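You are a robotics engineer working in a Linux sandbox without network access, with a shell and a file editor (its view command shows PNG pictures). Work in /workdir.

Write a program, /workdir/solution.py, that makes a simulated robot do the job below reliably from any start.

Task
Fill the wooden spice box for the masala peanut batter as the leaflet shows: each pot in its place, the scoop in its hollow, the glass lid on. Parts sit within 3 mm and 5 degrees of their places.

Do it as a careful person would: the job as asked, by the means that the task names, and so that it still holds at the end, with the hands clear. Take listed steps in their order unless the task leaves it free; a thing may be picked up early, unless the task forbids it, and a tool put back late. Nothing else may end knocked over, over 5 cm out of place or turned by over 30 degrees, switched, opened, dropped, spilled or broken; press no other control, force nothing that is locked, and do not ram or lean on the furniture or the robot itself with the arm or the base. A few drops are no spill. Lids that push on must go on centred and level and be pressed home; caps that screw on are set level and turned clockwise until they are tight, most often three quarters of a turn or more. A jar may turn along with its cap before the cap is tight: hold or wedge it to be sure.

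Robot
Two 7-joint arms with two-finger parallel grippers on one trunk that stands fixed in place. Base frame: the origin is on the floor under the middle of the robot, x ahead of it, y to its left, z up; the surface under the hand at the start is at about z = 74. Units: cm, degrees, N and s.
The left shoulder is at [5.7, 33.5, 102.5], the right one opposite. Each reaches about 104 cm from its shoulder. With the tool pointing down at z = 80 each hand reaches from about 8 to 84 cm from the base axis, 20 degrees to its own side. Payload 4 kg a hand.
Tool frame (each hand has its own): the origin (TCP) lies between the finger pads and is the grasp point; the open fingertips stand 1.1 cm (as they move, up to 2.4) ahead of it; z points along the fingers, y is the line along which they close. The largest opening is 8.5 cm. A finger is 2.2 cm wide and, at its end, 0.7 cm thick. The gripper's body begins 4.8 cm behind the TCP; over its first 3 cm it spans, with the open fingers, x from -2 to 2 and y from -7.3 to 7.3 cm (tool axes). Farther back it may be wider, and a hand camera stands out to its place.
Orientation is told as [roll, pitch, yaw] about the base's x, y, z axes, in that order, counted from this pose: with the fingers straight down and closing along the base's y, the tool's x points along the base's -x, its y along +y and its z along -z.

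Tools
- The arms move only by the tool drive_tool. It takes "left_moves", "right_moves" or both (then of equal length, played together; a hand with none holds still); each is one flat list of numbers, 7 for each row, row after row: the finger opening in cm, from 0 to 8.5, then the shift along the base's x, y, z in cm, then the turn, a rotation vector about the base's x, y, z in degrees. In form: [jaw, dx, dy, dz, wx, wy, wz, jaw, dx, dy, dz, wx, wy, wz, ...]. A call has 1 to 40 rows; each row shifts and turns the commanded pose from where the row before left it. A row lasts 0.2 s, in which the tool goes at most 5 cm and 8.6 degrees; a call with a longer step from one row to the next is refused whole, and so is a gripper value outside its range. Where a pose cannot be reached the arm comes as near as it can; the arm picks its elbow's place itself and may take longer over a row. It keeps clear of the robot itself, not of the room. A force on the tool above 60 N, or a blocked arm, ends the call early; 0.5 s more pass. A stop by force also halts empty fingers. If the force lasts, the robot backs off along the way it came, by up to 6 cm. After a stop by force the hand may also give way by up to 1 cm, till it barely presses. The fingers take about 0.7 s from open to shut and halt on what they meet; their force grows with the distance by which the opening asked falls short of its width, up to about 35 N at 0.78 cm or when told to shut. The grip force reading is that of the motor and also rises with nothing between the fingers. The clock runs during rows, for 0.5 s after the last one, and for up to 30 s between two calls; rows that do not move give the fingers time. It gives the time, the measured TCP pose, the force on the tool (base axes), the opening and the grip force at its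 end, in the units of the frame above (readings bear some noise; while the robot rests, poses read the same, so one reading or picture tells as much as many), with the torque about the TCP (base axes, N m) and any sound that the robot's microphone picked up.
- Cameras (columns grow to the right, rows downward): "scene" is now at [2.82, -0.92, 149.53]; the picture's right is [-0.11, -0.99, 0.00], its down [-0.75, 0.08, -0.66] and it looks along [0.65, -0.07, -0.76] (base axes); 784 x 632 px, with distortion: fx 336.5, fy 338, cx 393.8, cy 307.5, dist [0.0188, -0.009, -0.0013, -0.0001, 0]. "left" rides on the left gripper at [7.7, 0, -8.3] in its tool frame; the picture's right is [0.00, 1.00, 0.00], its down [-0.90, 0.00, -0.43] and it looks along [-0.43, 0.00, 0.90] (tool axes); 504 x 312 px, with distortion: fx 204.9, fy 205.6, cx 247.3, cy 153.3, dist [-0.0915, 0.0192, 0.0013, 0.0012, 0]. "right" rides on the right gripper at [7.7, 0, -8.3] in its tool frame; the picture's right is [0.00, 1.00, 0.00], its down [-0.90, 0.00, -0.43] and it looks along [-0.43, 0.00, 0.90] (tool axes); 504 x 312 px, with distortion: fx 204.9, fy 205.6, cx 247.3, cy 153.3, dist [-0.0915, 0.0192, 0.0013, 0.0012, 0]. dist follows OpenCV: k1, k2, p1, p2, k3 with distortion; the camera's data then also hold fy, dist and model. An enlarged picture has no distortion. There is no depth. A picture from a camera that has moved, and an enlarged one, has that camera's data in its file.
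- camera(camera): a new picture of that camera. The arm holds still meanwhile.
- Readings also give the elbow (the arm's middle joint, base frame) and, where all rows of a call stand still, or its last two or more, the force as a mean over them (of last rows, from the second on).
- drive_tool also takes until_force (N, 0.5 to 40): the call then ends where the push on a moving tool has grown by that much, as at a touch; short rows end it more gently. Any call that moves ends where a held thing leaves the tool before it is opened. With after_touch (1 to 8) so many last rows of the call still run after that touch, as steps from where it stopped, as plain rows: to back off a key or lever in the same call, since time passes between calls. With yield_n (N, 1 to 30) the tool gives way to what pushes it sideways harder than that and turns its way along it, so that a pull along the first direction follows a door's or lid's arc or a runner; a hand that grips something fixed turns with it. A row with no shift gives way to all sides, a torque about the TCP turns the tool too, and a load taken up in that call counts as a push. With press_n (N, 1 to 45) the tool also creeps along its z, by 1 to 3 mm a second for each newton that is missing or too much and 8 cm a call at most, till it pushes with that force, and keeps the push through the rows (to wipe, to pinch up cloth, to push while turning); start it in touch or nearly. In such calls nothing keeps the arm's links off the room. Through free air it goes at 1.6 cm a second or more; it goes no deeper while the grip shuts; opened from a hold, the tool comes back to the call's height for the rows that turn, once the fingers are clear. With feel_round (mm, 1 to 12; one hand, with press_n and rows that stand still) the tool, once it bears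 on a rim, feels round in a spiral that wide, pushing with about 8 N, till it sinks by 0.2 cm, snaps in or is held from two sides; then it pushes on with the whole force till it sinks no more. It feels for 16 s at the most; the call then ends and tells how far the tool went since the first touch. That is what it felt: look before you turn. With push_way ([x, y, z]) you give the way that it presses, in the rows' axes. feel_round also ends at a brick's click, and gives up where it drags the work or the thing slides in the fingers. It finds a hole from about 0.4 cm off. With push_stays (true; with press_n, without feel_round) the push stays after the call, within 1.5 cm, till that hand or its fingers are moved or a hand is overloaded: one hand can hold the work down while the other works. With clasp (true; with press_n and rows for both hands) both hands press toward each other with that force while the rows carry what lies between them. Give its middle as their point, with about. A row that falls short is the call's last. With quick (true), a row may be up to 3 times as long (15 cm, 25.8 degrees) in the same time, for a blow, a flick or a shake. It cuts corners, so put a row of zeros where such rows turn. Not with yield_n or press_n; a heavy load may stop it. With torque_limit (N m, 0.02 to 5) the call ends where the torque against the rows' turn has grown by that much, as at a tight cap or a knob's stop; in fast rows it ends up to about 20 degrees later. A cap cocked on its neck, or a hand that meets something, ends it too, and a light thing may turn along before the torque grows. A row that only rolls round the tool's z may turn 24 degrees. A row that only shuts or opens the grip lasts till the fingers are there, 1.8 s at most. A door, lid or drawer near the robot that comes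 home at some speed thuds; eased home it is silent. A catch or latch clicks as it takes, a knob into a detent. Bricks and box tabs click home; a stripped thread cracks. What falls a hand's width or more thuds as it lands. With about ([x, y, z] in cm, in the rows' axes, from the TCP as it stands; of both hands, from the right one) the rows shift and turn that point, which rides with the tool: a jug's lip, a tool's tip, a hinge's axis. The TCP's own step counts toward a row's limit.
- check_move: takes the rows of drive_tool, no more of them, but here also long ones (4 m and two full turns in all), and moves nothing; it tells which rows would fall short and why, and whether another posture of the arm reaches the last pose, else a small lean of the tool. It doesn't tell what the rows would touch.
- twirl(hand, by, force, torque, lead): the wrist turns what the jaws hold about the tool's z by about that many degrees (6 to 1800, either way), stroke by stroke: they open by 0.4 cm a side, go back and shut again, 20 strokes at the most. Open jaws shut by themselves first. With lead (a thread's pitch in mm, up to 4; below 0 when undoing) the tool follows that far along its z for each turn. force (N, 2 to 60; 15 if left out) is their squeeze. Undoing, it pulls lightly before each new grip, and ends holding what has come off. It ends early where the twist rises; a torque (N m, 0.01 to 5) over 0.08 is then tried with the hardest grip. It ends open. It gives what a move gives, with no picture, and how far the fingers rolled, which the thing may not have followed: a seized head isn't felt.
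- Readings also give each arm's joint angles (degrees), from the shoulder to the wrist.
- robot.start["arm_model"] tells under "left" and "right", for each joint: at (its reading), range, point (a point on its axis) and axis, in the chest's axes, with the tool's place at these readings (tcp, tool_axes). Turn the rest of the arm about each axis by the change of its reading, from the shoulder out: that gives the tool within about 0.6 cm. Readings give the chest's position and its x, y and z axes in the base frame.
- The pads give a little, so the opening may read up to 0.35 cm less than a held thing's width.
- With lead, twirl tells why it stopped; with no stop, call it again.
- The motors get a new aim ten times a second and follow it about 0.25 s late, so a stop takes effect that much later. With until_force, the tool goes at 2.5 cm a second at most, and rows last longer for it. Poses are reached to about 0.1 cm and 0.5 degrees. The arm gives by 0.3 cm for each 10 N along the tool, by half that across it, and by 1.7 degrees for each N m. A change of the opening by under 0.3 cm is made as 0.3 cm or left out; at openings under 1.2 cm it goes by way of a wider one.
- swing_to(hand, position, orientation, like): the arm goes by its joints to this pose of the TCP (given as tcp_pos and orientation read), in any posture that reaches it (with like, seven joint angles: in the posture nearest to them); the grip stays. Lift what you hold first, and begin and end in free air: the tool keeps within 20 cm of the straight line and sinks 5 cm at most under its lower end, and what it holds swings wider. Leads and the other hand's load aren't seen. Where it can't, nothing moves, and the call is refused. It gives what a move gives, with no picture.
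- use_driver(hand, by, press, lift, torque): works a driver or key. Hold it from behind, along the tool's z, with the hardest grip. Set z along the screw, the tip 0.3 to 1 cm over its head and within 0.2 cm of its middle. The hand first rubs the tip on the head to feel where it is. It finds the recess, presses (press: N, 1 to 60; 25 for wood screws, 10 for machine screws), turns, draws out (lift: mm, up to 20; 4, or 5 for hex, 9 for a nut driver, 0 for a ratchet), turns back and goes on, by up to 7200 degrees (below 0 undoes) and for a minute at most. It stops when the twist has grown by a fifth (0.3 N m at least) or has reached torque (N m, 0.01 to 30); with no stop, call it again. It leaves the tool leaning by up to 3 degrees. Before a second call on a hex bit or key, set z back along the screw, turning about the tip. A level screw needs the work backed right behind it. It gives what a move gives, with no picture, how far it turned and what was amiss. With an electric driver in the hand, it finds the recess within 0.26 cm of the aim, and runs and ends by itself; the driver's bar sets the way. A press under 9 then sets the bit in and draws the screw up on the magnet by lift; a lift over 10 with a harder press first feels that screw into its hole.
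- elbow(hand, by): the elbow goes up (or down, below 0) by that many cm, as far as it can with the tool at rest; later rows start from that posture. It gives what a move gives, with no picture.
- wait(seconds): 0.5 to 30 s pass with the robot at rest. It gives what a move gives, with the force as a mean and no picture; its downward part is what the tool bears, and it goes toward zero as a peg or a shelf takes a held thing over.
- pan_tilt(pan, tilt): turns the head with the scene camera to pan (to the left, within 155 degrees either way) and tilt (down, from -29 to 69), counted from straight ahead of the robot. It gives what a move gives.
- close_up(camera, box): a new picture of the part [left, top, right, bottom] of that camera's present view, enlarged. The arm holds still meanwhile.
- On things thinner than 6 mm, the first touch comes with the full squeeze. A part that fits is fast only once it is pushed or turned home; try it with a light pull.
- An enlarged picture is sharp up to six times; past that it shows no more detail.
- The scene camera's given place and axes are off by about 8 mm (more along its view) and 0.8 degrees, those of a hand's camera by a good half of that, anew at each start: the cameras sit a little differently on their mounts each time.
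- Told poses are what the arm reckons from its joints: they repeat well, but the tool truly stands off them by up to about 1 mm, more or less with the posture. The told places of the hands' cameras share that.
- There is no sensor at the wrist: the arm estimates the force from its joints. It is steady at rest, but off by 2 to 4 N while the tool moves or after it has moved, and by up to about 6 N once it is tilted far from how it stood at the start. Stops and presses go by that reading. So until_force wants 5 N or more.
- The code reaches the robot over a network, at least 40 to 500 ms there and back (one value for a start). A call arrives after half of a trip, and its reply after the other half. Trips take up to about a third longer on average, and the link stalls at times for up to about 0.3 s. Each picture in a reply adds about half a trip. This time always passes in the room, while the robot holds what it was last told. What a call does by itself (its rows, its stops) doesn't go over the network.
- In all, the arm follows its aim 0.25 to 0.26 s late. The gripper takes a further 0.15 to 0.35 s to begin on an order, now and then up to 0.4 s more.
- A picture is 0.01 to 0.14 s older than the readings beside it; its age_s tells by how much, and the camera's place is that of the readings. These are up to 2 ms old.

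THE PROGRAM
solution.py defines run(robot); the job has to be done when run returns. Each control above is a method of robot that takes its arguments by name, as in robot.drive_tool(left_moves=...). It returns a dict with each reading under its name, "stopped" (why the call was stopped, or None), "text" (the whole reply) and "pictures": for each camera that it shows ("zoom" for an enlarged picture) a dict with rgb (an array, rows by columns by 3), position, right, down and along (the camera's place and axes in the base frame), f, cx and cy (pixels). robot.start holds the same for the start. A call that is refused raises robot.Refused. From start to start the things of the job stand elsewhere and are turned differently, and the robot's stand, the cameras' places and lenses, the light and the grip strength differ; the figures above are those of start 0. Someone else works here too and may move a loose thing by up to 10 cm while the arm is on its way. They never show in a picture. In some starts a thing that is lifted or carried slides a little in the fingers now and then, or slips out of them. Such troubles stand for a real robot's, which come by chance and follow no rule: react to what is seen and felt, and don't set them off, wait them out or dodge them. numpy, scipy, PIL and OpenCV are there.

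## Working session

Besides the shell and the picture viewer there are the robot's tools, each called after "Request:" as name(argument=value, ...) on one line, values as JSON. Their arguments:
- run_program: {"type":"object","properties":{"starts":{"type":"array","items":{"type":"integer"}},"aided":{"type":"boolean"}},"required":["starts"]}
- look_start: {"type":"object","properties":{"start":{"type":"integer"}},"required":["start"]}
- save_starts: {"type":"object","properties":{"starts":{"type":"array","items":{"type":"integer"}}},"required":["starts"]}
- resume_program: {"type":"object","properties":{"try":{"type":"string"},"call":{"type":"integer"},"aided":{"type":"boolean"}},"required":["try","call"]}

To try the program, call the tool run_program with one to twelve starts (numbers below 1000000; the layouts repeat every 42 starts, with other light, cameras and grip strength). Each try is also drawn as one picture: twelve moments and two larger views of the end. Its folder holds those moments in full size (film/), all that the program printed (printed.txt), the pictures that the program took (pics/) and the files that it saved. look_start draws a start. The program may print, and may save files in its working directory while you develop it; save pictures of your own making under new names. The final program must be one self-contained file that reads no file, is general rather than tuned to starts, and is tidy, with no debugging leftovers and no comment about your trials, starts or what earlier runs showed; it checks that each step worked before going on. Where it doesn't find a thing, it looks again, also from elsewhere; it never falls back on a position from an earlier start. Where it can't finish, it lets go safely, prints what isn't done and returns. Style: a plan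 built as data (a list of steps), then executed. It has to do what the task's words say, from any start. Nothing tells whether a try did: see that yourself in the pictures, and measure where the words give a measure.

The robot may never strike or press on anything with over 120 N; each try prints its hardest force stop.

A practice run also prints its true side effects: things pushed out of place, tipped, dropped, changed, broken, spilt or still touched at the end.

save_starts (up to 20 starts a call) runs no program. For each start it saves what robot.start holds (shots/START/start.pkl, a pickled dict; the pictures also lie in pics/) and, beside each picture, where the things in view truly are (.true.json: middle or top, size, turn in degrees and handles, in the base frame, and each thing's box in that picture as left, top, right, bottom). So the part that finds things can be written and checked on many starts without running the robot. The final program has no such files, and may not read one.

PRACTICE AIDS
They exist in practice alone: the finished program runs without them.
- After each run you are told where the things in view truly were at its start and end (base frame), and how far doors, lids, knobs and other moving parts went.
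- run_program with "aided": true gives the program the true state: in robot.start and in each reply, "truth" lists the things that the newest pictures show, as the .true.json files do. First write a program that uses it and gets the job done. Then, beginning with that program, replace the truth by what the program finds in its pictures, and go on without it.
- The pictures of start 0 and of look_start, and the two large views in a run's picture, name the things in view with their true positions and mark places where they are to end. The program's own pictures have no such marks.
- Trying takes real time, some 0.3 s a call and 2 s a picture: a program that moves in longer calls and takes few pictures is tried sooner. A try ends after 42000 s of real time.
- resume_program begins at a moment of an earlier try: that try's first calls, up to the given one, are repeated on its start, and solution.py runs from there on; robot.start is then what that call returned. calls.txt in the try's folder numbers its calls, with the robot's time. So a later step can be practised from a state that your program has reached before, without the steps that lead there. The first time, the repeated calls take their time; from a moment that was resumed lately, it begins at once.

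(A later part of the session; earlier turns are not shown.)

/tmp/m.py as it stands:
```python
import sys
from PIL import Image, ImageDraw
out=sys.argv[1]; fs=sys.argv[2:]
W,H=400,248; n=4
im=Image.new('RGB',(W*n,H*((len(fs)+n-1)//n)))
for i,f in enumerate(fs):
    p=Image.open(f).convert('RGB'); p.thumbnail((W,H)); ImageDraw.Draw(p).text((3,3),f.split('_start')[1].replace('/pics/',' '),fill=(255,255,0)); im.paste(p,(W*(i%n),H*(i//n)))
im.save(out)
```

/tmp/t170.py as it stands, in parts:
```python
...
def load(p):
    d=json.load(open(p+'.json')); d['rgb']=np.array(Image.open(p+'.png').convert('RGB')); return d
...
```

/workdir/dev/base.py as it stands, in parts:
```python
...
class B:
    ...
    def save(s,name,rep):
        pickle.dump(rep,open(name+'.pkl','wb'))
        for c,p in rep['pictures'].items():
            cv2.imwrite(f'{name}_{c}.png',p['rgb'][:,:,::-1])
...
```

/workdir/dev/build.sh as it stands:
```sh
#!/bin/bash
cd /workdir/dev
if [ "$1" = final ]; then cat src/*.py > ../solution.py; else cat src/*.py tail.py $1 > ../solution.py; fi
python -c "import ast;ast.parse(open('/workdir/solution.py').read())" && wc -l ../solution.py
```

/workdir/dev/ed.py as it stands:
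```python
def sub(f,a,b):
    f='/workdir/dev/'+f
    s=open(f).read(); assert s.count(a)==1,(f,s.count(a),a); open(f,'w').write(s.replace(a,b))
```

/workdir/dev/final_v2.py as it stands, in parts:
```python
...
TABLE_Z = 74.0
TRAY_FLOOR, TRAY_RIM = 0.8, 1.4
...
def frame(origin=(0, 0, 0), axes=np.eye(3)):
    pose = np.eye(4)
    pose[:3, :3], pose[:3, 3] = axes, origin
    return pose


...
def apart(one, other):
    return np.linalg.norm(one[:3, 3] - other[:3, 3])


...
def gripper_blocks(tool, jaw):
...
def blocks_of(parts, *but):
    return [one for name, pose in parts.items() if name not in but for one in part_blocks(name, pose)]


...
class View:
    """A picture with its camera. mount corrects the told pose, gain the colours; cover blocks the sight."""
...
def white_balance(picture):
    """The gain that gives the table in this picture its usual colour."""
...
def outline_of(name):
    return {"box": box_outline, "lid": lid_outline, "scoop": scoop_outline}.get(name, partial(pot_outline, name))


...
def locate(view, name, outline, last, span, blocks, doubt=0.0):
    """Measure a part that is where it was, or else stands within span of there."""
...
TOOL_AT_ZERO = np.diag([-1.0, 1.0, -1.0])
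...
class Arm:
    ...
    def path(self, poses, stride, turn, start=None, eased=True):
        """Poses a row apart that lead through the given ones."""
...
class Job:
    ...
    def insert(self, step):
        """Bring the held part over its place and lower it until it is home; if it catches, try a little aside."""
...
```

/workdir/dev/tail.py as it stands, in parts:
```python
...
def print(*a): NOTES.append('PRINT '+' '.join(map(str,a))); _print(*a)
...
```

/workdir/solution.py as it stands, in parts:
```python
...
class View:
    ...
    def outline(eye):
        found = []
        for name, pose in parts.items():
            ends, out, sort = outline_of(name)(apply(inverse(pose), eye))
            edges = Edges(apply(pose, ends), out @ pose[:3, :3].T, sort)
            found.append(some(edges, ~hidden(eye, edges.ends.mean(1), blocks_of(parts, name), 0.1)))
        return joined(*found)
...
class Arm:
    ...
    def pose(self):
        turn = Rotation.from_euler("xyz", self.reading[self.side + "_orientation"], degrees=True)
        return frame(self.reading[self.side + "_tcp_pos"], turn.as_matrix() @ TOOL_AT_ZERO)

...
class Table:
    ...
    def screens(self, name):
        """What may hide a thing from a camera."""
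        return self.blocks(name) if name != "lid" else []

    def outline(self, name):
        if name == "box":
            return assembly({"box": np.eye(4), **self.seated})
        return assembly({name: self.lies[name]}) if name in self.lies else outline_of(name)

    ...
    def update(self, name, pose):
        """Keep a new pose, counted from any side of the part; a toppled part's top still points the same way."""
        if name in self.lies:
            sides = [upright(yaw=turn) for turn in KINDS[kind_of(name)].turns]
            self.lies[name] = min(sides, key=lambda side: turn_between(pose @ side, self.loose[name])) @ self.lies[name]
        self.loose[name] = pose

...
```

```bash
cd /workdir; cat > /tmp/nb.py <<'E'
import sys,glob,pickle; sys.path.insert(0,'/workdir/dev')
import numpy as np, cv2
from final_v2 import *
from multiprocessing import Pool
def one(f):
    out=[]
    try: L=pickle.load(open(f,'rb'))
    except Exception: return out
    gains={e['cam']:white_balance({**e['pic'],'rgb':cv2.imdecode(e['pic']['rgb'],1)}) for e in L[:3]}
    for e in L:
        if not e['tag'].startswith('reach_for') or 'loose' not in e or not e['truth'] or e['lies'] or e['name'] not in e['loose']: continue
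        r,s=e['reading'],e['side']
        tool=frame(r[s+'_tcp_pos'],Rotation.from_euler('xyz',r[s+'_orientation'],degrees=True).as_matrix()@TOOL_AT_ZERO)
        v=View({**e['pic'],'rgb':cv2.imdecode(e['pic']['rgb'],1)},e['mount'],gains[s],gripper_blocks(tool,r[s+'_gripper_width']))
        for o,last in e['loose'].items():
            if o in (e['name'],'box','lid') or apart(last,e['loose'][e['name']])>=14 or o not in e['truth']: continue
            now=locate(v,o,outline_of(o),last,4,blocks_of(e['loose'],o),0.4)
            t=e['truth'][o]
            if now is None or t['tilt']>3: continue
            tr=np.array([*t['centre'][:2],t['foot_top_z'][0]])
            out.append((f.split('/')[-2],o,min(abs(now[2,3]-TABLE_Z-h) for h in (0,TRAY_FLOOR))<1e-3,np.linalg.norm(now[:3,3]-tr),np.linalg.norm(last[:3,3]-tr),apart(now,last),now[2,3]-tr[2]))
    return out
if __name__=='__main__':
    fs=sorted(glob.glob('/workdir/runs/0[12][0-9]_start*/log.pkl'))[-60:]
    R=sum(Pool(4).map(one,fs),[])
    print(len(fs),len(R))
    for fl in (True,False):
        a=np.array([r[3:] for r in R if r[2]==fl]); print(fl,len(a),'new',np.percentile(a[:,0],[50,90,99,100]).round(2),'old',np.percentile(a[:,1],[50,90,99,100]).round(2))
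    for r in R:
        if (not r[2]) or r[3]>0.7: print(r[:3],np.round(r[3:],2))
E
nproc; OMP_NUM_THREADS=1 timeout 560 python /tmp/nb.py | head -90
```

```text
2multiprocessing.pool.RemoteTraceback: 
"""
Traceback (most recent call last):
  File "/tmp/nb.py", line 11, in one
    if not e['tag'].startswith('reach_for') or 'loose' not in e or not e['truth'] or e['lies'] or e['name'] not in e['loose']: continue
                                                                                     ~^^^^^^^^
KeyError: 'lies'
"""

The above exception was the direct cause of the following exception:

Traceback (most recent call last):
  File "/tmp/nb.py", line 25, in <module>
    R=sum(Pool(4).map(one,fs),[])
          ~~~~~~~~~~~^^^^^^^^
KeyError: 'lies'
```

```bash
cd /workdir; sed -i "s/e\['lies'\]/e.get('lies')/; s/Pool(4)/Pool(2)/" /tmp/nb.py; OMP_NUM_THREADS=1 timeout 570 python /tmp/nb.py | head -90
```

```text
47 320
True 287 new [0.16 0.31 0.83 0.9 ] old [0.23 0.64 1.02 1.48]
False 33 new [0.74 1.47 1.64 1.67] old [0.28 1.07 2.06 2.29]
('012_start10', 'orange', np.False_) [ 0.86  0.42  1.07 -0.66]
('012_start10', 'blue', np.False_) [ 1.67  0.11  1.6  -1.18]
('012_start48', 'orange', np.False_) [0.24 0.22 0.16 0.15]
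('012_start63', 'orange', np.False_) [ 1.3   0.13  1.18 -0.09]
('012_start63', 'pink', np.False_) [ 0.55  0.38  0.87 -0.36]
('012_start63', 'orange', np.False_) [ 0.9   0.06  0.88 -0.71]
('013_start10', 'orange', np.False_) [ 0.89  0.4   1.08 -0.69]
('013_start48', 'pink', np.False_) [0.17 0.39 0.43 0.16]
('014_start46', 'orange', np.False_) [ 1.58  0.26  1.42 -1.2 ]
('014_start46', 'orange', np.False_) [ 1.47  1.58  0.11 -1.11]
('014_start46', 'orange', np.False_) [ 1.48  1.47  0.02 -1.11]
('014_start46', 'purple', np.False_) [ 0.16  2.29  2.4  -0.11]
('014_start49', 'purple', np.True_) [0.72 0.24 0.72 0.  ]
('014_start50', 'black', np.False_) [ 0.86  1.13  1.74 -0.46]
('014_start50', 'pink', np.False_) [0.18 0.22 0.1  0.08]
('014_start50', 'orange', np.False_) [ 0.85  0.31  0.9  -0.69]
('014_start50', 'orange', np.False_) [ 0.96  0.85  0.97 -0.76]
('015_start46', 'orange', np.False_) [ 1.38  0.26  1.21 -1.01]
('015_start49', 'purple', np.True_) [0.77 0.26 0.53 0.  ]
('019_start63', 'orange', np.False_) [ 1.24  0.22  1.04 -0.12]
('019_start63', 'pink', np.False_) [ 0.45  0.43  0.82 -0.3 ]
('020_start105', 'pink', np.False_) [ 0.44  0.4   0.28 -0.24]
('020_start105', 'orange', np.False_) [ 1.03  0.18  0.99 -0.74]
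('020_start58', 'pink', np.False_) [0.09 0.31 0.3  0.05]
('020_start61', 'orange', np.False_) [ 1.38  0.28  1.39 -1.21]
('020_start98', 'pink', np.False_) [0.13 0.   0.12 0.07]
('021_start103', 'orange', np.False_) [ 0.46  0.28  0.35 -0.28]
('021_start49', 'orange', np.False_) [ 0.74  0.19  0.78 -0.61]
('021_start49', 'orange', np.False_) [ 1.49  0.14  1.52 -1.22]
('021_start56', 'pink', np.False_) [ 0.68  0.03  0.65 -0.4 ]
('021_start60', 'orange', np.False_) [ 0.11  0.15  0.06 -0.01]
('022_start56', 'purple', np.True_) [ 0.78  0.45  0.52 -0.  ]
('022_start56', 'purple', np.True_) [ 0.83  0.78  0.1  -0.  ]
('022_start56', 'purple', np.True_) [ 0.7   0.83  0.22 -0.  ]
('022_start56', 'purple', np.True_) [ 0.84  0.7   0.2  -0.  ]
('022_start56', 'pink', np.False_) [ 0.59  0.1   0.52 -0.38]
('022_start56', 'purple', np.True_) [ 0.86  0.86  0.01 -0.  ]
('022_start56', 'purple', np.True_) [ 0.71  0.86  0.15 -0.  ]
('022_start56', 'purple', np.True_) [ 0.73  0.71  0.02 -0.  ]
('024_start76', 'pink', np.False_) [ 0.36  0.29  0.64 -0.15]
('027_start235', 'orange', np.False_) [0.45 0.45 0.26 0.01]
('027_start235', 'orange', np.False_) [0.22 0.11 0.25 0.19]
('027_start37', 'purple', np.True_) [0.9  0.38 0.56 0.  ]
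```

```bash
cd /workdir/dev; f=$(grep -l "def observe" src/*.py); g=$(grep -l "def rims_beside" src/*.py); python - "$f" "$g" <<'E'
import sys
from ed import sub
sub(sys.argv[1], '''        for other, near in self.loose.items():
            if other not in (name, "box", "lid") and apart(near, pose) < 14:
                near = locate(view, other, self.outline(other), near, 4, self.screens(other), 0.4)
                if near is not None:
                    self.update(other, near)
''','''        for other, last in self.loose.items():
            if other not in (name, "box", "lid") and apart(last, pose) < 14:
                now = locate(view, other, self.outline(other), last, 4, self.screens(other), 0.4)
                if now is not None and (on_floor(now) or apart(now, last) > 2):
                    self.update(other, now)
''')
sub(sys.argv[2], '''def rims_beside(view, scoop):''','''def on_floor(pose):
    """Whether the pose rests on the table or on a tray's floor; at any other height one picture leaves it vague."""
    return min(abs(pose[2, 3] - TABLE_Z - height) for height in (0, TRAY_FLOOR)) < 0.01


def rims_beside(view, scoop):''')
E
./build.sh final; diff final_v2.py ../solution.py; awk 'length>120' ../solution.py | wc -l; cp ../solution.py final_v3.py; cd ../runs; python /tmp/m.py /tmp/m2.png 025_start36/pics/00{6,7,8,9}_zoom.png 025_start39/pics/0{12_left,14_left,23_right,25_right}.png
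```

```text
1686 ../solution.py
695a696,700
> def on_floor(pose):
>     """Whether the pose rests on the table or on a tray's floor; at any other height one picture leaves it vague."""
>     return min(abs(pose[2, 3] - TABLE_Z - height) for height in (0, TRAY_FLOOR)) < 0.01
> 
> 
1248,1252c1253,1257
<         for other, near in self.loose.items():
<             if other not in (name, "box", "lid") and apart(near, pose) < 14:
<                 near = locate(view, other, self.outline(other), near, 4, self.screens(other), 0.4)
<                 if near is not None:
<                     self.update(other, near)
---
>         for other, last in self.loose.items():
>             if other not in (name, "box", "lid") and apart(last, pose) < 14:
>                 now = locate(view, other, self.outline(other), last, 4, self.screens(other), 0.4)
>                 if now is not None and (on_floor(now) or apart(now, last) > 2):
>                     self.update(other, now)
0
```

Request:
run_program(starts=[254,267,280,288,299,312])

```text
start 254: the program ran to its end; ended at 531 s after 314 calls; force stops 0; side effects: none; picture: runs/030_start254/film.png
truly, at the start (base frame, cm): wooden spice box middle [72.1, -18.5, 75.6], turned -89.0 degrees; red chilli pot middle [63.9, 7.3, 77.3], turned -174.0 degrees; white salt pot middle [54.9, -19.3, 76.5], turned -84.0 degrees; green mint pot middle [57.6, -43.6, 77.3], turned 42.0 degrees; blue cumin pot middle [60.1, 20.9, 77.3], turned -177.0 degrees; yellow turmeric pot middle [57.4, -54.5, 77.3], turned -95.0 degrees; black pepper pot middle [71.7, 37.2, 76.5], turned 42.0 degrees; pink rock salt pot middle [54.9, -27.3, 76.5], turned 97.0 degrees; purple carom pot middle [78.3, 21.1, 77.3], turned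 -60.0 degrees; orange chaat pot middle [72.7, 11.0, 77.3], turned -92.0 degrees; wooden scoop middle [58.1, 2.9, 75.6], turned -90.0 degrees; glass lid middle [74.0, -46.5, 78.0], turned -2.0 degrees; spice tray middle [69.7, 11.0, 74.7], turned -90.0 degrees
truly, at the end (base frame, cm): wooden spice box middle [72.1, -18.5, 75.6], turned -89.0 degrees; red chilli pot middle [80.6, -11.4, 77.1], turned -179.0 degrees; white salt pot middle [80.7, -18.2, 77.1], turned -179.0 degrees; green mint pot middle [80.9, -25.0, 77.1], turned 1.0 degrees; blue cumin pot middle [73.8, -11.5, 77.1], turned -179.0 degrees; yellow turmeric pot middle [73.9, -18.4, 77.1], turned -88.0 degrees; black pepper pot middle [74.1, -25.2, 77.1], turned 1.0 degrees; pink rock salt pot middle [67.0, -11.7, 77.1], turned 91.0 degrees; purple carom pot middle [67.0, -18.6, 77.1], turned -89.0 degrees; orange chaat pot middle [67.3, -25.3, 77.1], turned 1.0 degrees; wooden scoop middle [62.6, -18.6, 77.4], turned -88.0 degrees; glass lid middle [72.2, -18.4, 79.2], turned -89.0 degrees; lid tray middle [69.6, -46.4, 74.7], turned -92.0 degrees
The spice box is filled and shut.

start 267: the program ran to its end; ended at 536 s after 313 calls; force stops 0; side effects: none; picture: runs/030_start267/film.png
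truly, at the start (base frame, cm): wooden spice box middle [71.7, -12.5, 75.6], turned -90.0 degrees; red chilli pot middle [73.6, 5.0, 77.3], turned -79.0 degrees; white salt pot middle [81.4, 45.7, 76.5], turned -114.0 degrees; green mint pot middle [69.4, -63.7, 76.5], turned 117.0 degrees; blue cumin pot middle [78.4, 23.3, 77.3], turned 77.0 degrees; yellow turmeric pot middle [57.8, -41.5, 77.3], turned -101.0 degrees; black pepper pot middle [65.6, 25.8, 77.3], turned 99.0 degrees; pink rock salt pot middle [52.3, -21.2, 76.5], turned -66.0 degrees; purple carom pot middle [54.4, -7.6, 76.5], turned 108.0 degrees; orange chaat pot middle [70.6, 15.4, 77.3], turned -94.0 degrees; wooden scoop middle [55.8, 13.8, 75.6], turned -92.0 degrees; glass lid middle [74.1, -39.0, 78.0], turned 0.0 degrees; spice tray middle [67.6, 15.5, 74.7], turned -92.0 degrees; lid tray middle [69.7, -39.0, 74.7], turned -90.0 degrees
truly, at the end (base frame, cm): wooden spice box middle [71.7, -12.5, 75.6], turned -90.0 degrees; red chilli pot middle [80.4, -5.7, 77.1], turned -90.0 degrees; white salt pot middle [80.3, -12.5, 77.1], turned 179.0 degrees; green mint pot middle [80.4, -19.4, 77.1], turned 90.0 degrees; blue cumin pot middle [73.6, -5.7, 77.1], turned 90.0 degrees; yellow turmeric pot middle [73.6, -12.6, 77.1], turned 180.0 degrees; black pepper pot middle [73.6, -19.4, 77.1], turned 90.0 degrees; pink rock salt pot middle [66.8, -5.7, 77.1], turned 0.0 degrees; purple carom pot middle [66.7, -12.4, 77.1], turned 90.0 degrees; orange chaat pot middle [66.7, -19.4, 77.1], turned 0.0 degrees; wooden scoop middle [62.1, -12.4, 77.4], turned -90.0 degrees; glass lid middle [71.7, -12.5, 79.2], turned 90.0 degrees; lid tray middle [69.7, -39.0, 74.7], turned -90.0 degrees
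black: it is not between the fingers
The spice box is filled and shut.

start 280: the program ran to its end; ended at 527 s after 325 calls; force stops 0; side effects: none; picture: runs/030_start280/film.png
truly, at the start (base frame, cm): wooden spice box middle [73.3, -9.0, 75.6], turned -87.0 degrees; red chilli pot middle [62.2, 17.0, 77.3], turned -24.0 degrees; white salt pot middle [75.4, 10.8, 77.3], turned -83.0 degrees; green mint pot middle [57.7, -27.6, 77.3], turned -89.0 degrees; blue cumin pot middle [76.3, 27.2, 77.3], turned 63.0 degrees; yellow turmeric pot middle [57.7, -44.4, 77.3], turned -93.0 degrees; black pepper pot middle [78.4, 45.0, 76.5], turned 35.0 degrees; pink rock salt pot middle [57.7, -36.0, 77.3], turned -88.0 degrees; purple carom pot middle [60.5, 29.0, 77.3], turned -107.0 degrees; orange chaat pot middle [70.6, 19.8, 77.3], turned -90.0 degrees; wooden scoop middle [55.9, 17.2, 75.6], turned -88.0 degrees; glass lid middle [74.1, -36.0, 78.0], turned 0.0 degrees; spice tray middle [67.6, 19.7, 74.7], turned -88.0 degrees; lid tray middle [69.7, -36.0, 74.7], turned -90.0 degrees
truly, at the end (base frame, cm): wooden spice box middle [73.3, -9.0, 75.6], turned -87.0 degrees; red chilli pot middle [81.6, -1.6, 77.1], turned -87.0 degrees; white salt pot middle [81.9, -8.4, 77.1], turned -87.0 degrees; green mint pot middle [82.3, -15.2, 77.1], turned -177.0 degrees; blue cumin pot middle [74.8, -2.1, 77.1], turned 94.0 degrees; yellow turmeric pot middle [75.1, -8.8, 77.1], turned 4.0 degrees; black pepper pot middle [75.6, -15.6, 77.1], turned 3.0 degrees; pink rock salt pot middle [68.0, -2.5, 77.1], turned -87.0 degrees; purple carom pot middle [68.3, -9.3, 77.1], turned -177.0 degrees; orange chaat pot middle [68.8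, -16.0, 77.1], turned 3.0 degrees; wooden scoop middle [63.9, -9.5, 77.4], turned -86.0 degrees; glass lid middle [73.4, -9.0, 79.2], turned -86.0 degrees; lid tray middle [69.7, -36.0, 74.7], turned -90.0 degrees
pink: the right arm did not get where it was sent (stopped in row 7 (right hand): the held thing left the tool; the commanded pose is now the measured one)
scoop: the right arm did not get where it was sent (stopped in row 6 (right hand): the held thing left the tool; the commanded pose is now the measured one)
The spice box is filled and shut.

start 288: the program ran to its end; ended at 634 s after 395 calls; force stops 0; side effects: none; picture: runs/030_start288/film.png
truly, at the start (base frame, cm): wooden spice box middle [72.9, -14.4, 75.6], turned -91.0 degrees; red chilli pot middle [69.3, 33.9, 76.5], turned 108.0 degrees; white salt pot middle [77.2, 23.9, 77.3], turned -88.0 degrees; green mint pot middle [55.2, -21.0, 76.5], turned 116.0 degrees; blue cumin pot middle [71.0, 23.3, 77.3], turned -88.0 degrees; yellow turmeric pot middle [59.4, -62.4, 76.5], turned -173.0 degrees; black pepper pot middle [62.0, 19.1, 77.3], turned 41.0 degrees; pink rock salt pot middle [58.6, -42.1, 77.3], turned -167.0 degrees; purple carom pot middle [58.0, 5.9, 77.3], turned 162.0 degrees; orange chaat pot middle [71.5, 14.9, 77.3], turned -89.0 degrees; wooden scoop middle [76.7, 3.7, 75.6], turned -8.0 degrees; glass lid middle [74.1, -41.0, 78.0], turned 0.0 degrees; lid tray middle [69.7, -41.0, 74.7], turned -90.0 degrees
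truly, at the end (base frame, cm): wooden spice box middle [72.9, -14.4, 75.6], turned -91.0 degrees; red chilli pot middle [81.7, -7.8, 77.1], turned 179.0 degrees; white salt pot middle [81.5, -14.6, 77.1], turned 178.0 degrees; green mint pot middle [81.5, -21.4, 77.1], turned 179.0 degrees; blue cumin pot middle [74.9, -7.7, 77.1], turned -1.0 degrees; yellow turmeric pot middle [74.7, -14.4, 77.1], turned 179.0 degrees; black pepper pot middle [74.6, -21.3, 77.1], turned -1.0 degrees; pink rock salt pot middle [68.1, -7.5, 77.1], turned 179.0 degrees; purple carom pot middle [67.9, -14.3, 77.1], turned 179.0 degrees; orange chaat pot middle [67.8, -21.2, 77.1], turned -1.0 degrees; wooden scoop middle [63.2, -14.3, 77.4], turned -91.0 degrees; glass lid middle [72.9, -14.5, 79.2], turned 89.0 degrees; lid tray middle [69.7, -41.0, 74.7], turned -90.0 degrees
black: it is not between the fingers
purple: the right arm did not get where it was sent (stopped in row 7 (right hand): the held thing left the tool; the commanded pose is now the measured one)
The spice box is filled and shut.

start 299: the program ran to its end; ended at 536 s after 316 calls; force stops 0; side effects: none; picture: runs/030_start299/film.png
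truly, at the start (base frame, cm): wooden spice box middle [73.2, -17.1, 75.6], turned -88.0 degrees; red chilli pot middle [64.2, 11.0, 77.3], turned -94.0 degrees; white salt pot middle [54.9, -12.8, 76.5], turned 50.0 degrees; green mint pot middle [57.7, -36.2, 77.3], turned -90.0 degrees; blue cumin pot middle [69.5, 19.0, 77.3], turned 122.0 degrees; yellow turmeric pot middle [68.7, -69.1, 76.5], turned -173.0 degrees; black pepper pot middle [79.5, 35.0, 76.5], turned -91.0 degrees; pink rock salt pot middle [57.7, -53.6, 77.3], turned 42.0 degrees; purple carom pot middle [79.9, 2.8, 77.3], turned 100.0 degrees; orange chaat pot middle [72.7, 11.0, 77.3], turned -92.0 degrees; wooden scoop middle [56.8, 5.9, 75.6], turned -112.0 degrees; glass lid middle [74.0, -44.8, 78.0], turned -1.0 degrees; spice tray middle [69.7, 11.0, 74.7], turned -90.0 degrees; lid tray middle [69.6, -44.7, 74.7], turned -91.0 degrees
truly, at the end (base frame, cm): wooden spice box middle [73.2, -17.1, 75.6], turned -88.0 degrees; red chilli pot middle [81.5, -10.1, 77.1], turned -88.0 degrees; white salt pot middle [81.9, -16.8, 77.1], turned 92.0 degrees; green mint pot middle [82.1, -23.7, 77.1], turned 2.0 degrees; blue cumin pot middle [74.8, -10.3, 77.1], turned 92.0 degrees; yellow turmeric pot middle [75.0, -17.1, 77.1], turned -178.0 degrees; black pepper pot middle [75.3, -23.8, 77.1], turned -88.0 degrees; pink rock salt pot middle [68.0, -10.6, 77.1], turned 2.0 degrees; purple carom pot middle [68.3, -17.3, 77.1], turned 92.0 degrees; orange chaat pot middle [68.4, -24.1, 77.1], turned 2.0 degrees; wooden scoop middle [63.7, -17.4, 77.4], turned -88.0 degrees; glass lid middle [73.3, -17.2, 79.2], turned -88.0 degrees; lid tray middle [69.6, -44.7, 74.7], turned -91.0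 degrees
The spice box is filled and shut.

start 312: the program ran to its end; ended at 555 s after 302 calls; force stops 0; side effects: none; picture: runs/030_start312/film.png
truly, at the start (base frame, cm): wooden spice box middle [72.5, -19.3, 75.6], turned -92.0 degrees; red chilli pot middle [63.7, 18.5, 77.3], turned -129.0 degrees; white salt pot middle [68.6, 0.8, 77.3], turned -115.0 degrees; green mint pot middle [54.8, -19.7, 76.5], turned 133.0 degrees; blue cumin pot middle [64.6, 37.7, 76.5], turned 71.0 degrees; yellow turmeric pot middle [58.2, -56.3, 77.3], turned -90.0 degrees; black pepper pot middle [56.1, 16.1, 77.3], turned 16.0 degrees; pink rock salt pot middle [53.1, -29.1, 76.5], turned 37.0 degrees; purple carom pot middle [60.5, 3.6, 77.3], turned -54.0 degrees; orange chaat pot middle [71.7, 9.3, 77.3], turned -90.0 degrees; wooden scoop middle [80.8, 17.3, 75.6], turned -57.0 degrees; glass lid middle [74.2, -47.2, 78.0], turned 3.0 degrees; spice tray middle [68.7, 9.2, 74.7], turned -88.0 degrees; lid tray middle [69.8, -47.4, 74.7], turned -87.0 degrees
truly, at the end (base frame, cm): wooden spice box middle [72.5, -19.3, 75.6], turned -92.0 degrees; red chilli pot middle [81.3, -12.8, 77.1], turned 178.0 degrees; white salt pot middle [81.2, -19.6, 77.1], turned -92.0 degrees; green mint pot middle [80.9, -26.4, 77.1], turned 178.0 degrees; blue cumin pot middle [74.6, -12.7, 77.1], turned -2.0 degrees; yellow turmeric pot middle [74.3, -19.4, 77.1], turned -92.0 degrees; black pepper pot middle [74.2, -26.2, 77.1], turned -2.0 degrees; pink rock salt pot middle [67.8, -12.4, 77.1], turned 88.0 degrees; purple carom pot middle [67.5, -19.1, 77.1], turned -92.0 degrees; orange chaat pot middle [67.3, -25.9, 77.1], turned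 -2.0 degrees; wooden scoop middle [63.0, -19.0, 77.4], turned -92.0 degrees; glass lid middle [72.6, -19.3, 79.2], turned 88.0 degrees; lid tray middle [69.8, -47.4, 74.7], turned -87.0 degrees
white: it is not between the fingers
The spice box is filled and shut.
```

View /tmp/m2.png

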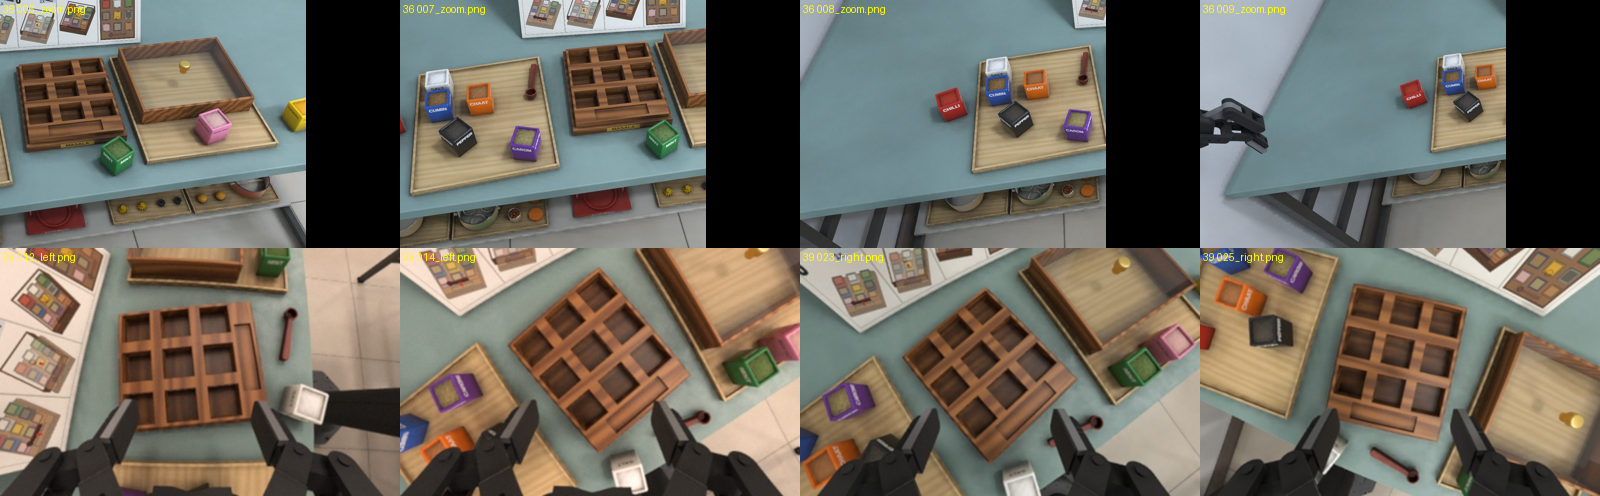

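Request:
run_program(starts=[325,333,345,358,367,376])

```text
start 325: the program ran to its end; ended at 593 s after 306 calls; force stops 0; side effects: none; picture: runs/031_start325/film.png
truly, at the start (base frame, cm): wooden spice box middle [72.5, -11.6, 75.6], turned -86.0 degrees; red chilli pot middle [64.2, 16.0, 77.3], turned -94.0 degrees; white salt pot middle [64.7, 7.4, 77.3], turned 126.0 degrees; green mint pot middle [57.7, -32.6, 77.3], turned -89.0 degrees; blue cumin pot middle [64.0, 25.2, 77.3], turned 1.0 degrees; yellow turmeric pot middle [57.7, -49.4, 77.3], turned -93.0 degrees; black pepper pot middle [80.2, 6.0, 77.3], turned 55.0 degrees; pink rock salt pot middle [53.1, -21.1, 76.5], turned -36.0 degrees; purple carom pot middle [54.4, -3.3, 76.5], turned -47.0 degrees; orange chaat pot middle [72.7, 16.0, 77.3], turned -92.0 degrees; wooden scoop middle [51.1, 12.3, 74.8], turned 69.0 degrees; glass lid middle [74.1, -41.0, 78.0], turned 0.0 degrees; lid tray middle [69.7, -41.0, 74.7], turned -90.0 degrees; spice tray middle [69.7, 16.0, 74.7], turned -90.0 degrees
truly, at the end (base frame, cm): wooden spice box middle [72.5, -11.6, 75.6], turned -86.0 degrees; red chilli pot middle [80.6, -4.2, 77.1], turned -86.0 degrees; white salt pot middle [81.0, -11.0, 77.1], turned 94.0 degrees; green mint pot middle [81.5, -17.7, 77.1], turned -176.0 degrees; blue cumin pot middle [73.8, -4.7, 77.1], turned 94.0 degrees; yellow turmeric pot middle [74.3, -11.5, 77.1], turned 4.0 degrees; black pepper pot middle [74.8, -18.2, 77.1], turned 94.0 degrees; pink rock salt pot middle [67.0, -5.3, 77.1], turned 4.0 degrees; purple carom pot middle [67.5, -12.0, 77.1], turned 4.0 degrees; orange chaat pot middle [68.1, -18.7, 77.1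], turned -86.0 degrees; wooden scoop middle [63.0, -12.4, 77.4], turned -86.0 degrees; glass lid middle [72.4, -11.6, 79.2], turned -86.0 degrees; lid tray middle [69.7, -41.0, 74.7], turned -90.0 degrees
purple: it is not between the fingers
The spice box is filled and shut.

start 333: the program ran to its end; ended at 678 s after 408 calls; force stops 0; side effects: none; picture: runs/031_start333/film.png
truly, at the start (base frame, cm): wooden spice box middle [71.7, -6.1, 75.6], turned -80.0 degrees; red chilli pot middle [61.7, 32.7, 77.3], turned 3.0 degrees; white salt pot middle [52.8, -0.6, 76.5], turned 164.0 degrees; green mint pot middle [57.7, -27.6, 77.3], turned -89.0 degrees; blue cumin pot middle [78.6, 31.5, 77.3], turned -141.0 degrees; yellow turmeric pot middle [61.8, -57.5, 76.5], turned -1.0 degrees; black pepper pot middle [68.1, 16.1, 77.3], turned -153.0 degrees; pink rock salt pot middle [57.7, -36.0, 77.3], turned -88.0 degrees; purple carom pot middle [79.4, 17.7, 77.3], turned -93.0 degrees; orange chaat pot middle [71.7, 24.4, 77.3], turned -87.0 degrees; wooden scoop middle [54.0, -13.2, 74.8], turned 80.0 degrees; glass lid middle [74.1, -36.0, 78.0], turned 0.0 degrees; spice tray middle [68.8, 24.1, 74.7], turned -85.0 degrees; lid tray middle [69.7, -36.0, 74.7], turned -90.0 degrees
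truly, at the end (base frame, cm): wooden spice box middle [71.7, -6.1, 75.6], turned -80.0 degrees; red chilli pot middle [79.1, 2.1, 77.1], turned -80.0 degrees; white salt pot middle [80.3, -4.5, 77.1], turned -170.0 degrees; green mint pot middle [81.4, -11.2, 77.1], turned -170.0 degrees; blue cumin pot middle [72.4, 1.0, 77.1], turned -170.0 degrees; yellow turmeric pot middle [73.5, -5.7, 77.1], turned 10.0 degrees; black pepper pot middle [74.6, -12.4, 77.1], turned 99.0 degrees; pink rock salt pot middle [65.7, -0.2, 77.1], turned -80.0 degrees; purple carom pot middle [66.9, -6.9, 77.1], turned -80.0 degrees; orange chaat pot middle [67.9, -13.7, 77.1], turned -79.0 degrees; wooden scoop middle [62.2, -7.6, 77.4], turned -80.0 degrees; glass lid middle [71.8, -6.0, 79.2], turned -80.0 degrees; lid tray middle [69.7, -36.0, 74.7], turned -90.0 degrees
black: it has turned in the fingers
scoop: it does not look seated
scoop: the fingers did not get it
scoop: the fingers met something on the way down
The spice box is filled and shut.

start 345: the program ran to its end; ended at 527 s after 296 calls; force stops 0; side effects: none; picture: runs/031_start345/film.png
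truly, at the start (base frame, cm): wooden spice box middle [71.7, -17.5, 75.6], turned -90.0 degrees; red chilli pot middle [53.8, -11.8, 76.5], turned 103.0 degrees; white salt pot middle [62.7, 8.2, 77.3], turned -13.0 degrees; green mint pot middle [50.1, -30.7, 76.5], turned -173.0 degrees; blue cumin pot middle [77.1, 19.9, 77.3], turned 22.0 degrees; yellow turmeric pot middle [58.2, -49.1, 77.3], turned 64.0 degrees; black pepper pot middle [56.8, 21.0, 77.3], turned 97.0 degrees; pink rock salt pot middle [71.7, -68.4, 76.5], turned -155.0 degrees; purple carom pot middle [53.7, -21.9, 76.5], turned -163.0 degrees; orange chaat pot middle [71.1, 10.3, 77.3], turned -99.0 degrees; wooden scoop middle [56.2, 10.2, 75.6], turned -97.0 degrees; glass lid middle [74.1, -46.0, 78.0], turned 0.0 degrees; lid tray middle [69.7, -46.0, 74.7], turned -90.0 degrees; spice tray middle [68.1, 10.7, 74.7], turned -97.0 degrees
truly, at the end (base frame, cm): wooden spice box middle [71.7, -17.5, 75.6], turned -90.0 degrees; red chilli pot middle [80.4, -10.7, 77.1], turned 0.0 degrees; white salt pot middle [80.3, -17.5, 77.1], turned 0.0 degrees; green mint pot middle [80.4, -24.2, 77.1], turned -90.0 degrees; blue cumin pot middle [73.5, -10.7, 77.1], turned 0.0 degrees; yellow turmeric pot middle [73.5, -17.5, 77.1], turned 0.0 degrees; black pepper pot middle [73.6, -24.3, 77.1], turned 90.0 degrees; pink rock salt pot middle [66.7, -10.7, 77.1], turned -90.0 degrees; purple carom pot middle [66.8, -17.4, 77.1], turned -180.0 degrees; orange chaat pot middle [66.7, -24.2, 77.1], turned -90.0 degrees; wooden scoop middle [62.1, -17.5, 77.4], turned -90.0 degrees; glass lid middle [71.7, -17.5, 79.2], turned 90.0 degrees; lid tray middle [69.7, -46.0, 74.7], turned -90.0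 degrees
yellow: the fingers met something on the way down
The spice box is filled and shut.

start 358: the program ran to its end; ended at 530 s after 294 calls; force stops 0; side effects: none; picture: runs/031_start358/film.png
truly, at the start (base frame, cm): wooden spice box middle [72.9, -15.9, 75.6], turned -93.0 degrees; red chilli pot middle [62.6, 12.7, 77.3], turned -97.0 degrees; white salt pot middle [78.1, 3.0, 77.3], turned 65.0 degrees; green mint pot middle [55.1, -26.1, 76.5], turned -42.0 degrees; blue cumin pot middle [79.8, 18.4, 77.3], turned 131.0 degrees; yellow turmeric pot middle [57.7, -54.4, 77.3], turned -93.0 degrees; black pepper pot middle [63.1, 21.1, 77.3], turned -89.0 degrees; pink rock salt pot middle [55.3, -10.2, 76.5], turned 169.0 degrees; purple carom pot middle [62.1, 4.4, 77.3], turned -93.0 degrees; orange chaat pot middle [71.1, 12.2, 77.3], turned -95.0 degrees; wooden scoop middle [55.7, 20.0, 75.6], turned -105.0 degrees; glass lid middle [74.1, -46.0, 78.0], turned 0.0 degrees; spice tray middle [68.1, 12.4, 74.7], turned -93.0 degrees; lid tray middle [69.7, -46.0, 74.7], turned -90.0 degrees
truly, at the end (base frame, cm): wooden spice box middle [72.9, -15.9, 75.6], turned -93.0 degrees; red chilli pot middle [82.0, -9.6, 77.1], turned -93.0 degrees; white salt pot middle [81.5, -16.3, 77.1], turned -3.0 degrees; green mint pot middle [81.2, -23.2, 77.1], turned -3.0 degrees; blue cumin pot middle [75.2, -9.3, 77.1], turned 87.0 degrees; yellow turmeric pot middle [74.8, -16.1, 77.1], turned -93.0 degrees; black pepper pot middle [74.4, -22.8, 77.1], turned -93.0 degrees; pink rock salt pot middle [68.3, -8.9, 77.1], turned 177.0 degrees; purple carom pot middle [68.0, -15.6, 77.1], turned -93.0 degrees;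 orange chaat pot middle [67.5, -22.4, 77.1], turned -3.0 degrees; wooden scoop middle [63.4, -15.3, 77.4], turned -93.0 degrees; glass lid middle [72.9, -15.9, 79.2], turned 87.0 degrees; lid tray middle [69.7, -46.0, 74.7], turned -90.0 degrees
red: it is not between the fingers
The spice box is filled and shut.

start 367: the program ran to its end; ended at 555 s after 284 calls; force stops 0; side effects: none; picture: runs/031_start367/film.png
truly, at the start (base frame, cm): wooden spice box middle [72.5, -11.6, 75.6], turned -86.0 degrees; red chilli pot middle [64.2, 16.0, 77.3], turned -94.0 degrees; white salt pot middle [64.7, 7.4, 77.3], turned 126.0 degrees; green mint pot middle [57.7, -32.6, 77.3], turned -89.0 degrees; blue cumin pot middle [64.0, 25.2, 77.3], turned 1.0 degrees; yellow turmeric pot middle [57.7, -49.4, 77.3], turned -93.0 degrees; black pepper pot middle [80.2, 6.0, 77.3], turned 55.0 degrees; pink rock salt pot middle [53.1, -21.1, 76.5], turned -36.0 degrees; purple carom pot middle [54.4, -3.3, 76.5], turned -47.0 degrees; orange chaat pot middle [72.7, 16.0, 77.3], turned -92.0 degrees; wooden scoop middle [51.1, 12.3, 74.8], turned 69.0 degrees; glass lid middle [74.1, -41.0, 78.0], turned 0.0 degrees; spice tray middle [69.7, 16.0, 74.7], turned -90.0 degrees; lid tray middle [69.7, -41.0, 74.7], turned -90.0 degrees
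truly, at the end (base frame, cm): wooden spice box middle [72.5, -11.6, 75.6], turned -86.0 degrees; red chilli pot middle [80.6, -4.2, 77.1], turned -86.0 degrees; white salt pot middle [81.0, -11.0, 77.1], turned 94.0 degrees; green mint pot middle [81.6, -17.7, 77.1], turned -176.0 degrees; blue cumin pot middle [73.9, -4.7, 77.1], turned 94.0 degrees; yellow turmeric pot middle [74.3, -11.5, 77.1], turned 4.0 degrees; black pepper pot middle [74.7, -18.3, 77.1], turned 94.0 degrees; pink rock salt pot middle [67.1, -5.2, 77.1], turned 4.0 degrees; purple carom pot middle [67.6, -12.0, 77.1], turned 4.0 degrees; orange chaat pot middle [68.1, -18.8, 77.1], turned -85.0 degrees; wooden scoop middle [63.0, -12.4, 77.4], turned -86.0 degrees; glass lid middle [72.6, -11.7, 79.2], turned -86.0 degrees; lid tray middle [69.7, -41.0, 74.7], turned -90.0 degrees
The spice box is filled and shut.

start 376: the program ran to its end; ended at 551 s after 291 calls; force stops 0; side effects: none; picture: runs/031_start376/film.png
truly, at the start (base frame, cm): wooden spice box middle [72.3, 2.1, 75.6], turned -88.0 degrees; red chilli pot middle [61.3, 30.8, 77.3], turned -94.0 degrees; white salt pot middle [69.8, 22.3, 77.3], turned -87.0 degrees; green mint pot middle [53.9, -4.8, 76.5], turned -93.0 degrees; blue cumin pot middle [71.2, 56.3, 76.5], turned 81.0 degrees; yellow turmeric pot middle [54.5, -44.8, 76.5], turned 30.0 degrees; black pepper pot middle [54.4, 11.0, 76.5], turned -132.0 degrees; pink rock salt pot middle [58.2, -32.2, 77.3], turned 142.0 degrees; purple carom pot middle [78.9, 20.7, 77.3], turned 38.0 degrees; orange chaat pot middle [69.8, 30.7, 77.3], turned -92.0 degrees; wooden scoop middle [55.0, 28.8, 75.6], turned -90.0 degrees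; glass lid middle [74.6, -26.9, 78.0], turned 1.0 degrees; spice tray middle [66.8, 30.7, 74.7], turned -90.0 degrees; lid tray middle [70.2, -27.0, 74.7], turned -89.0 degrees
truly, at the end (base frame, cm): wooden spice box middle [72.3, 2.1, 75.6], turned -88.0 degrees; red chilli pot middle [80.7, 9.2, 77.1], turned 2.0 degrees; white salt pot middle [80.8, 2.4, 77.1], turned 2.0 degrees; green mint pot middle [81.2, -4.3, 77.1], turned -178.0 degrees; blue cumin pot middle [73.9, 8.9, 77.1], turned 92.0 degrees; yellow turmeric pot middle [74.1, 2.1, 77.1], turned 92.0 degrees; black pepper pot middle [74.3, -4.7, 77.1], turned -88.0 degrees; pink rock salt pot middle [67.1, 8.7, 77.1], turned 92.0 degrees; purple carom pot middle [67.3, 1.9, 77.1], turned 2.0 degrees; orange chaat pot middle [67.6, -4.9, 77.1], turned -88.0 degrees; wooden scoop middle [62.8, 1.8, 77.4], turned -88.0 degrees; glass lid middle [72.3, 2.1, 79.2], turned 92.0 degrees
The spice box is filled and shut.
```

```bash
cd /workdir/runs; python - <<'E'
from PIL import Image, ImageDraw
im=Image.new('RGB',(1500,1020))
for i,s in enumerate(range(36,42)):
    p=Image.open(f'025_start{s}/pics/006_zoom.png').convert('RGB'); w,h=p.size
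    q=p.crop((0,0,int(w*.62),int(h*.3))).resize((750,int(750*h*.3/(w*.62))),Image.LANCZOS); ImageDraw.Draw(q).text((3,3),str(s),fill=(255,0,0)); im.paste(q,(750*(i%2),340*(i//2)))
im.save('/tmp/m3.png')
E
```

```text
(no output)
```

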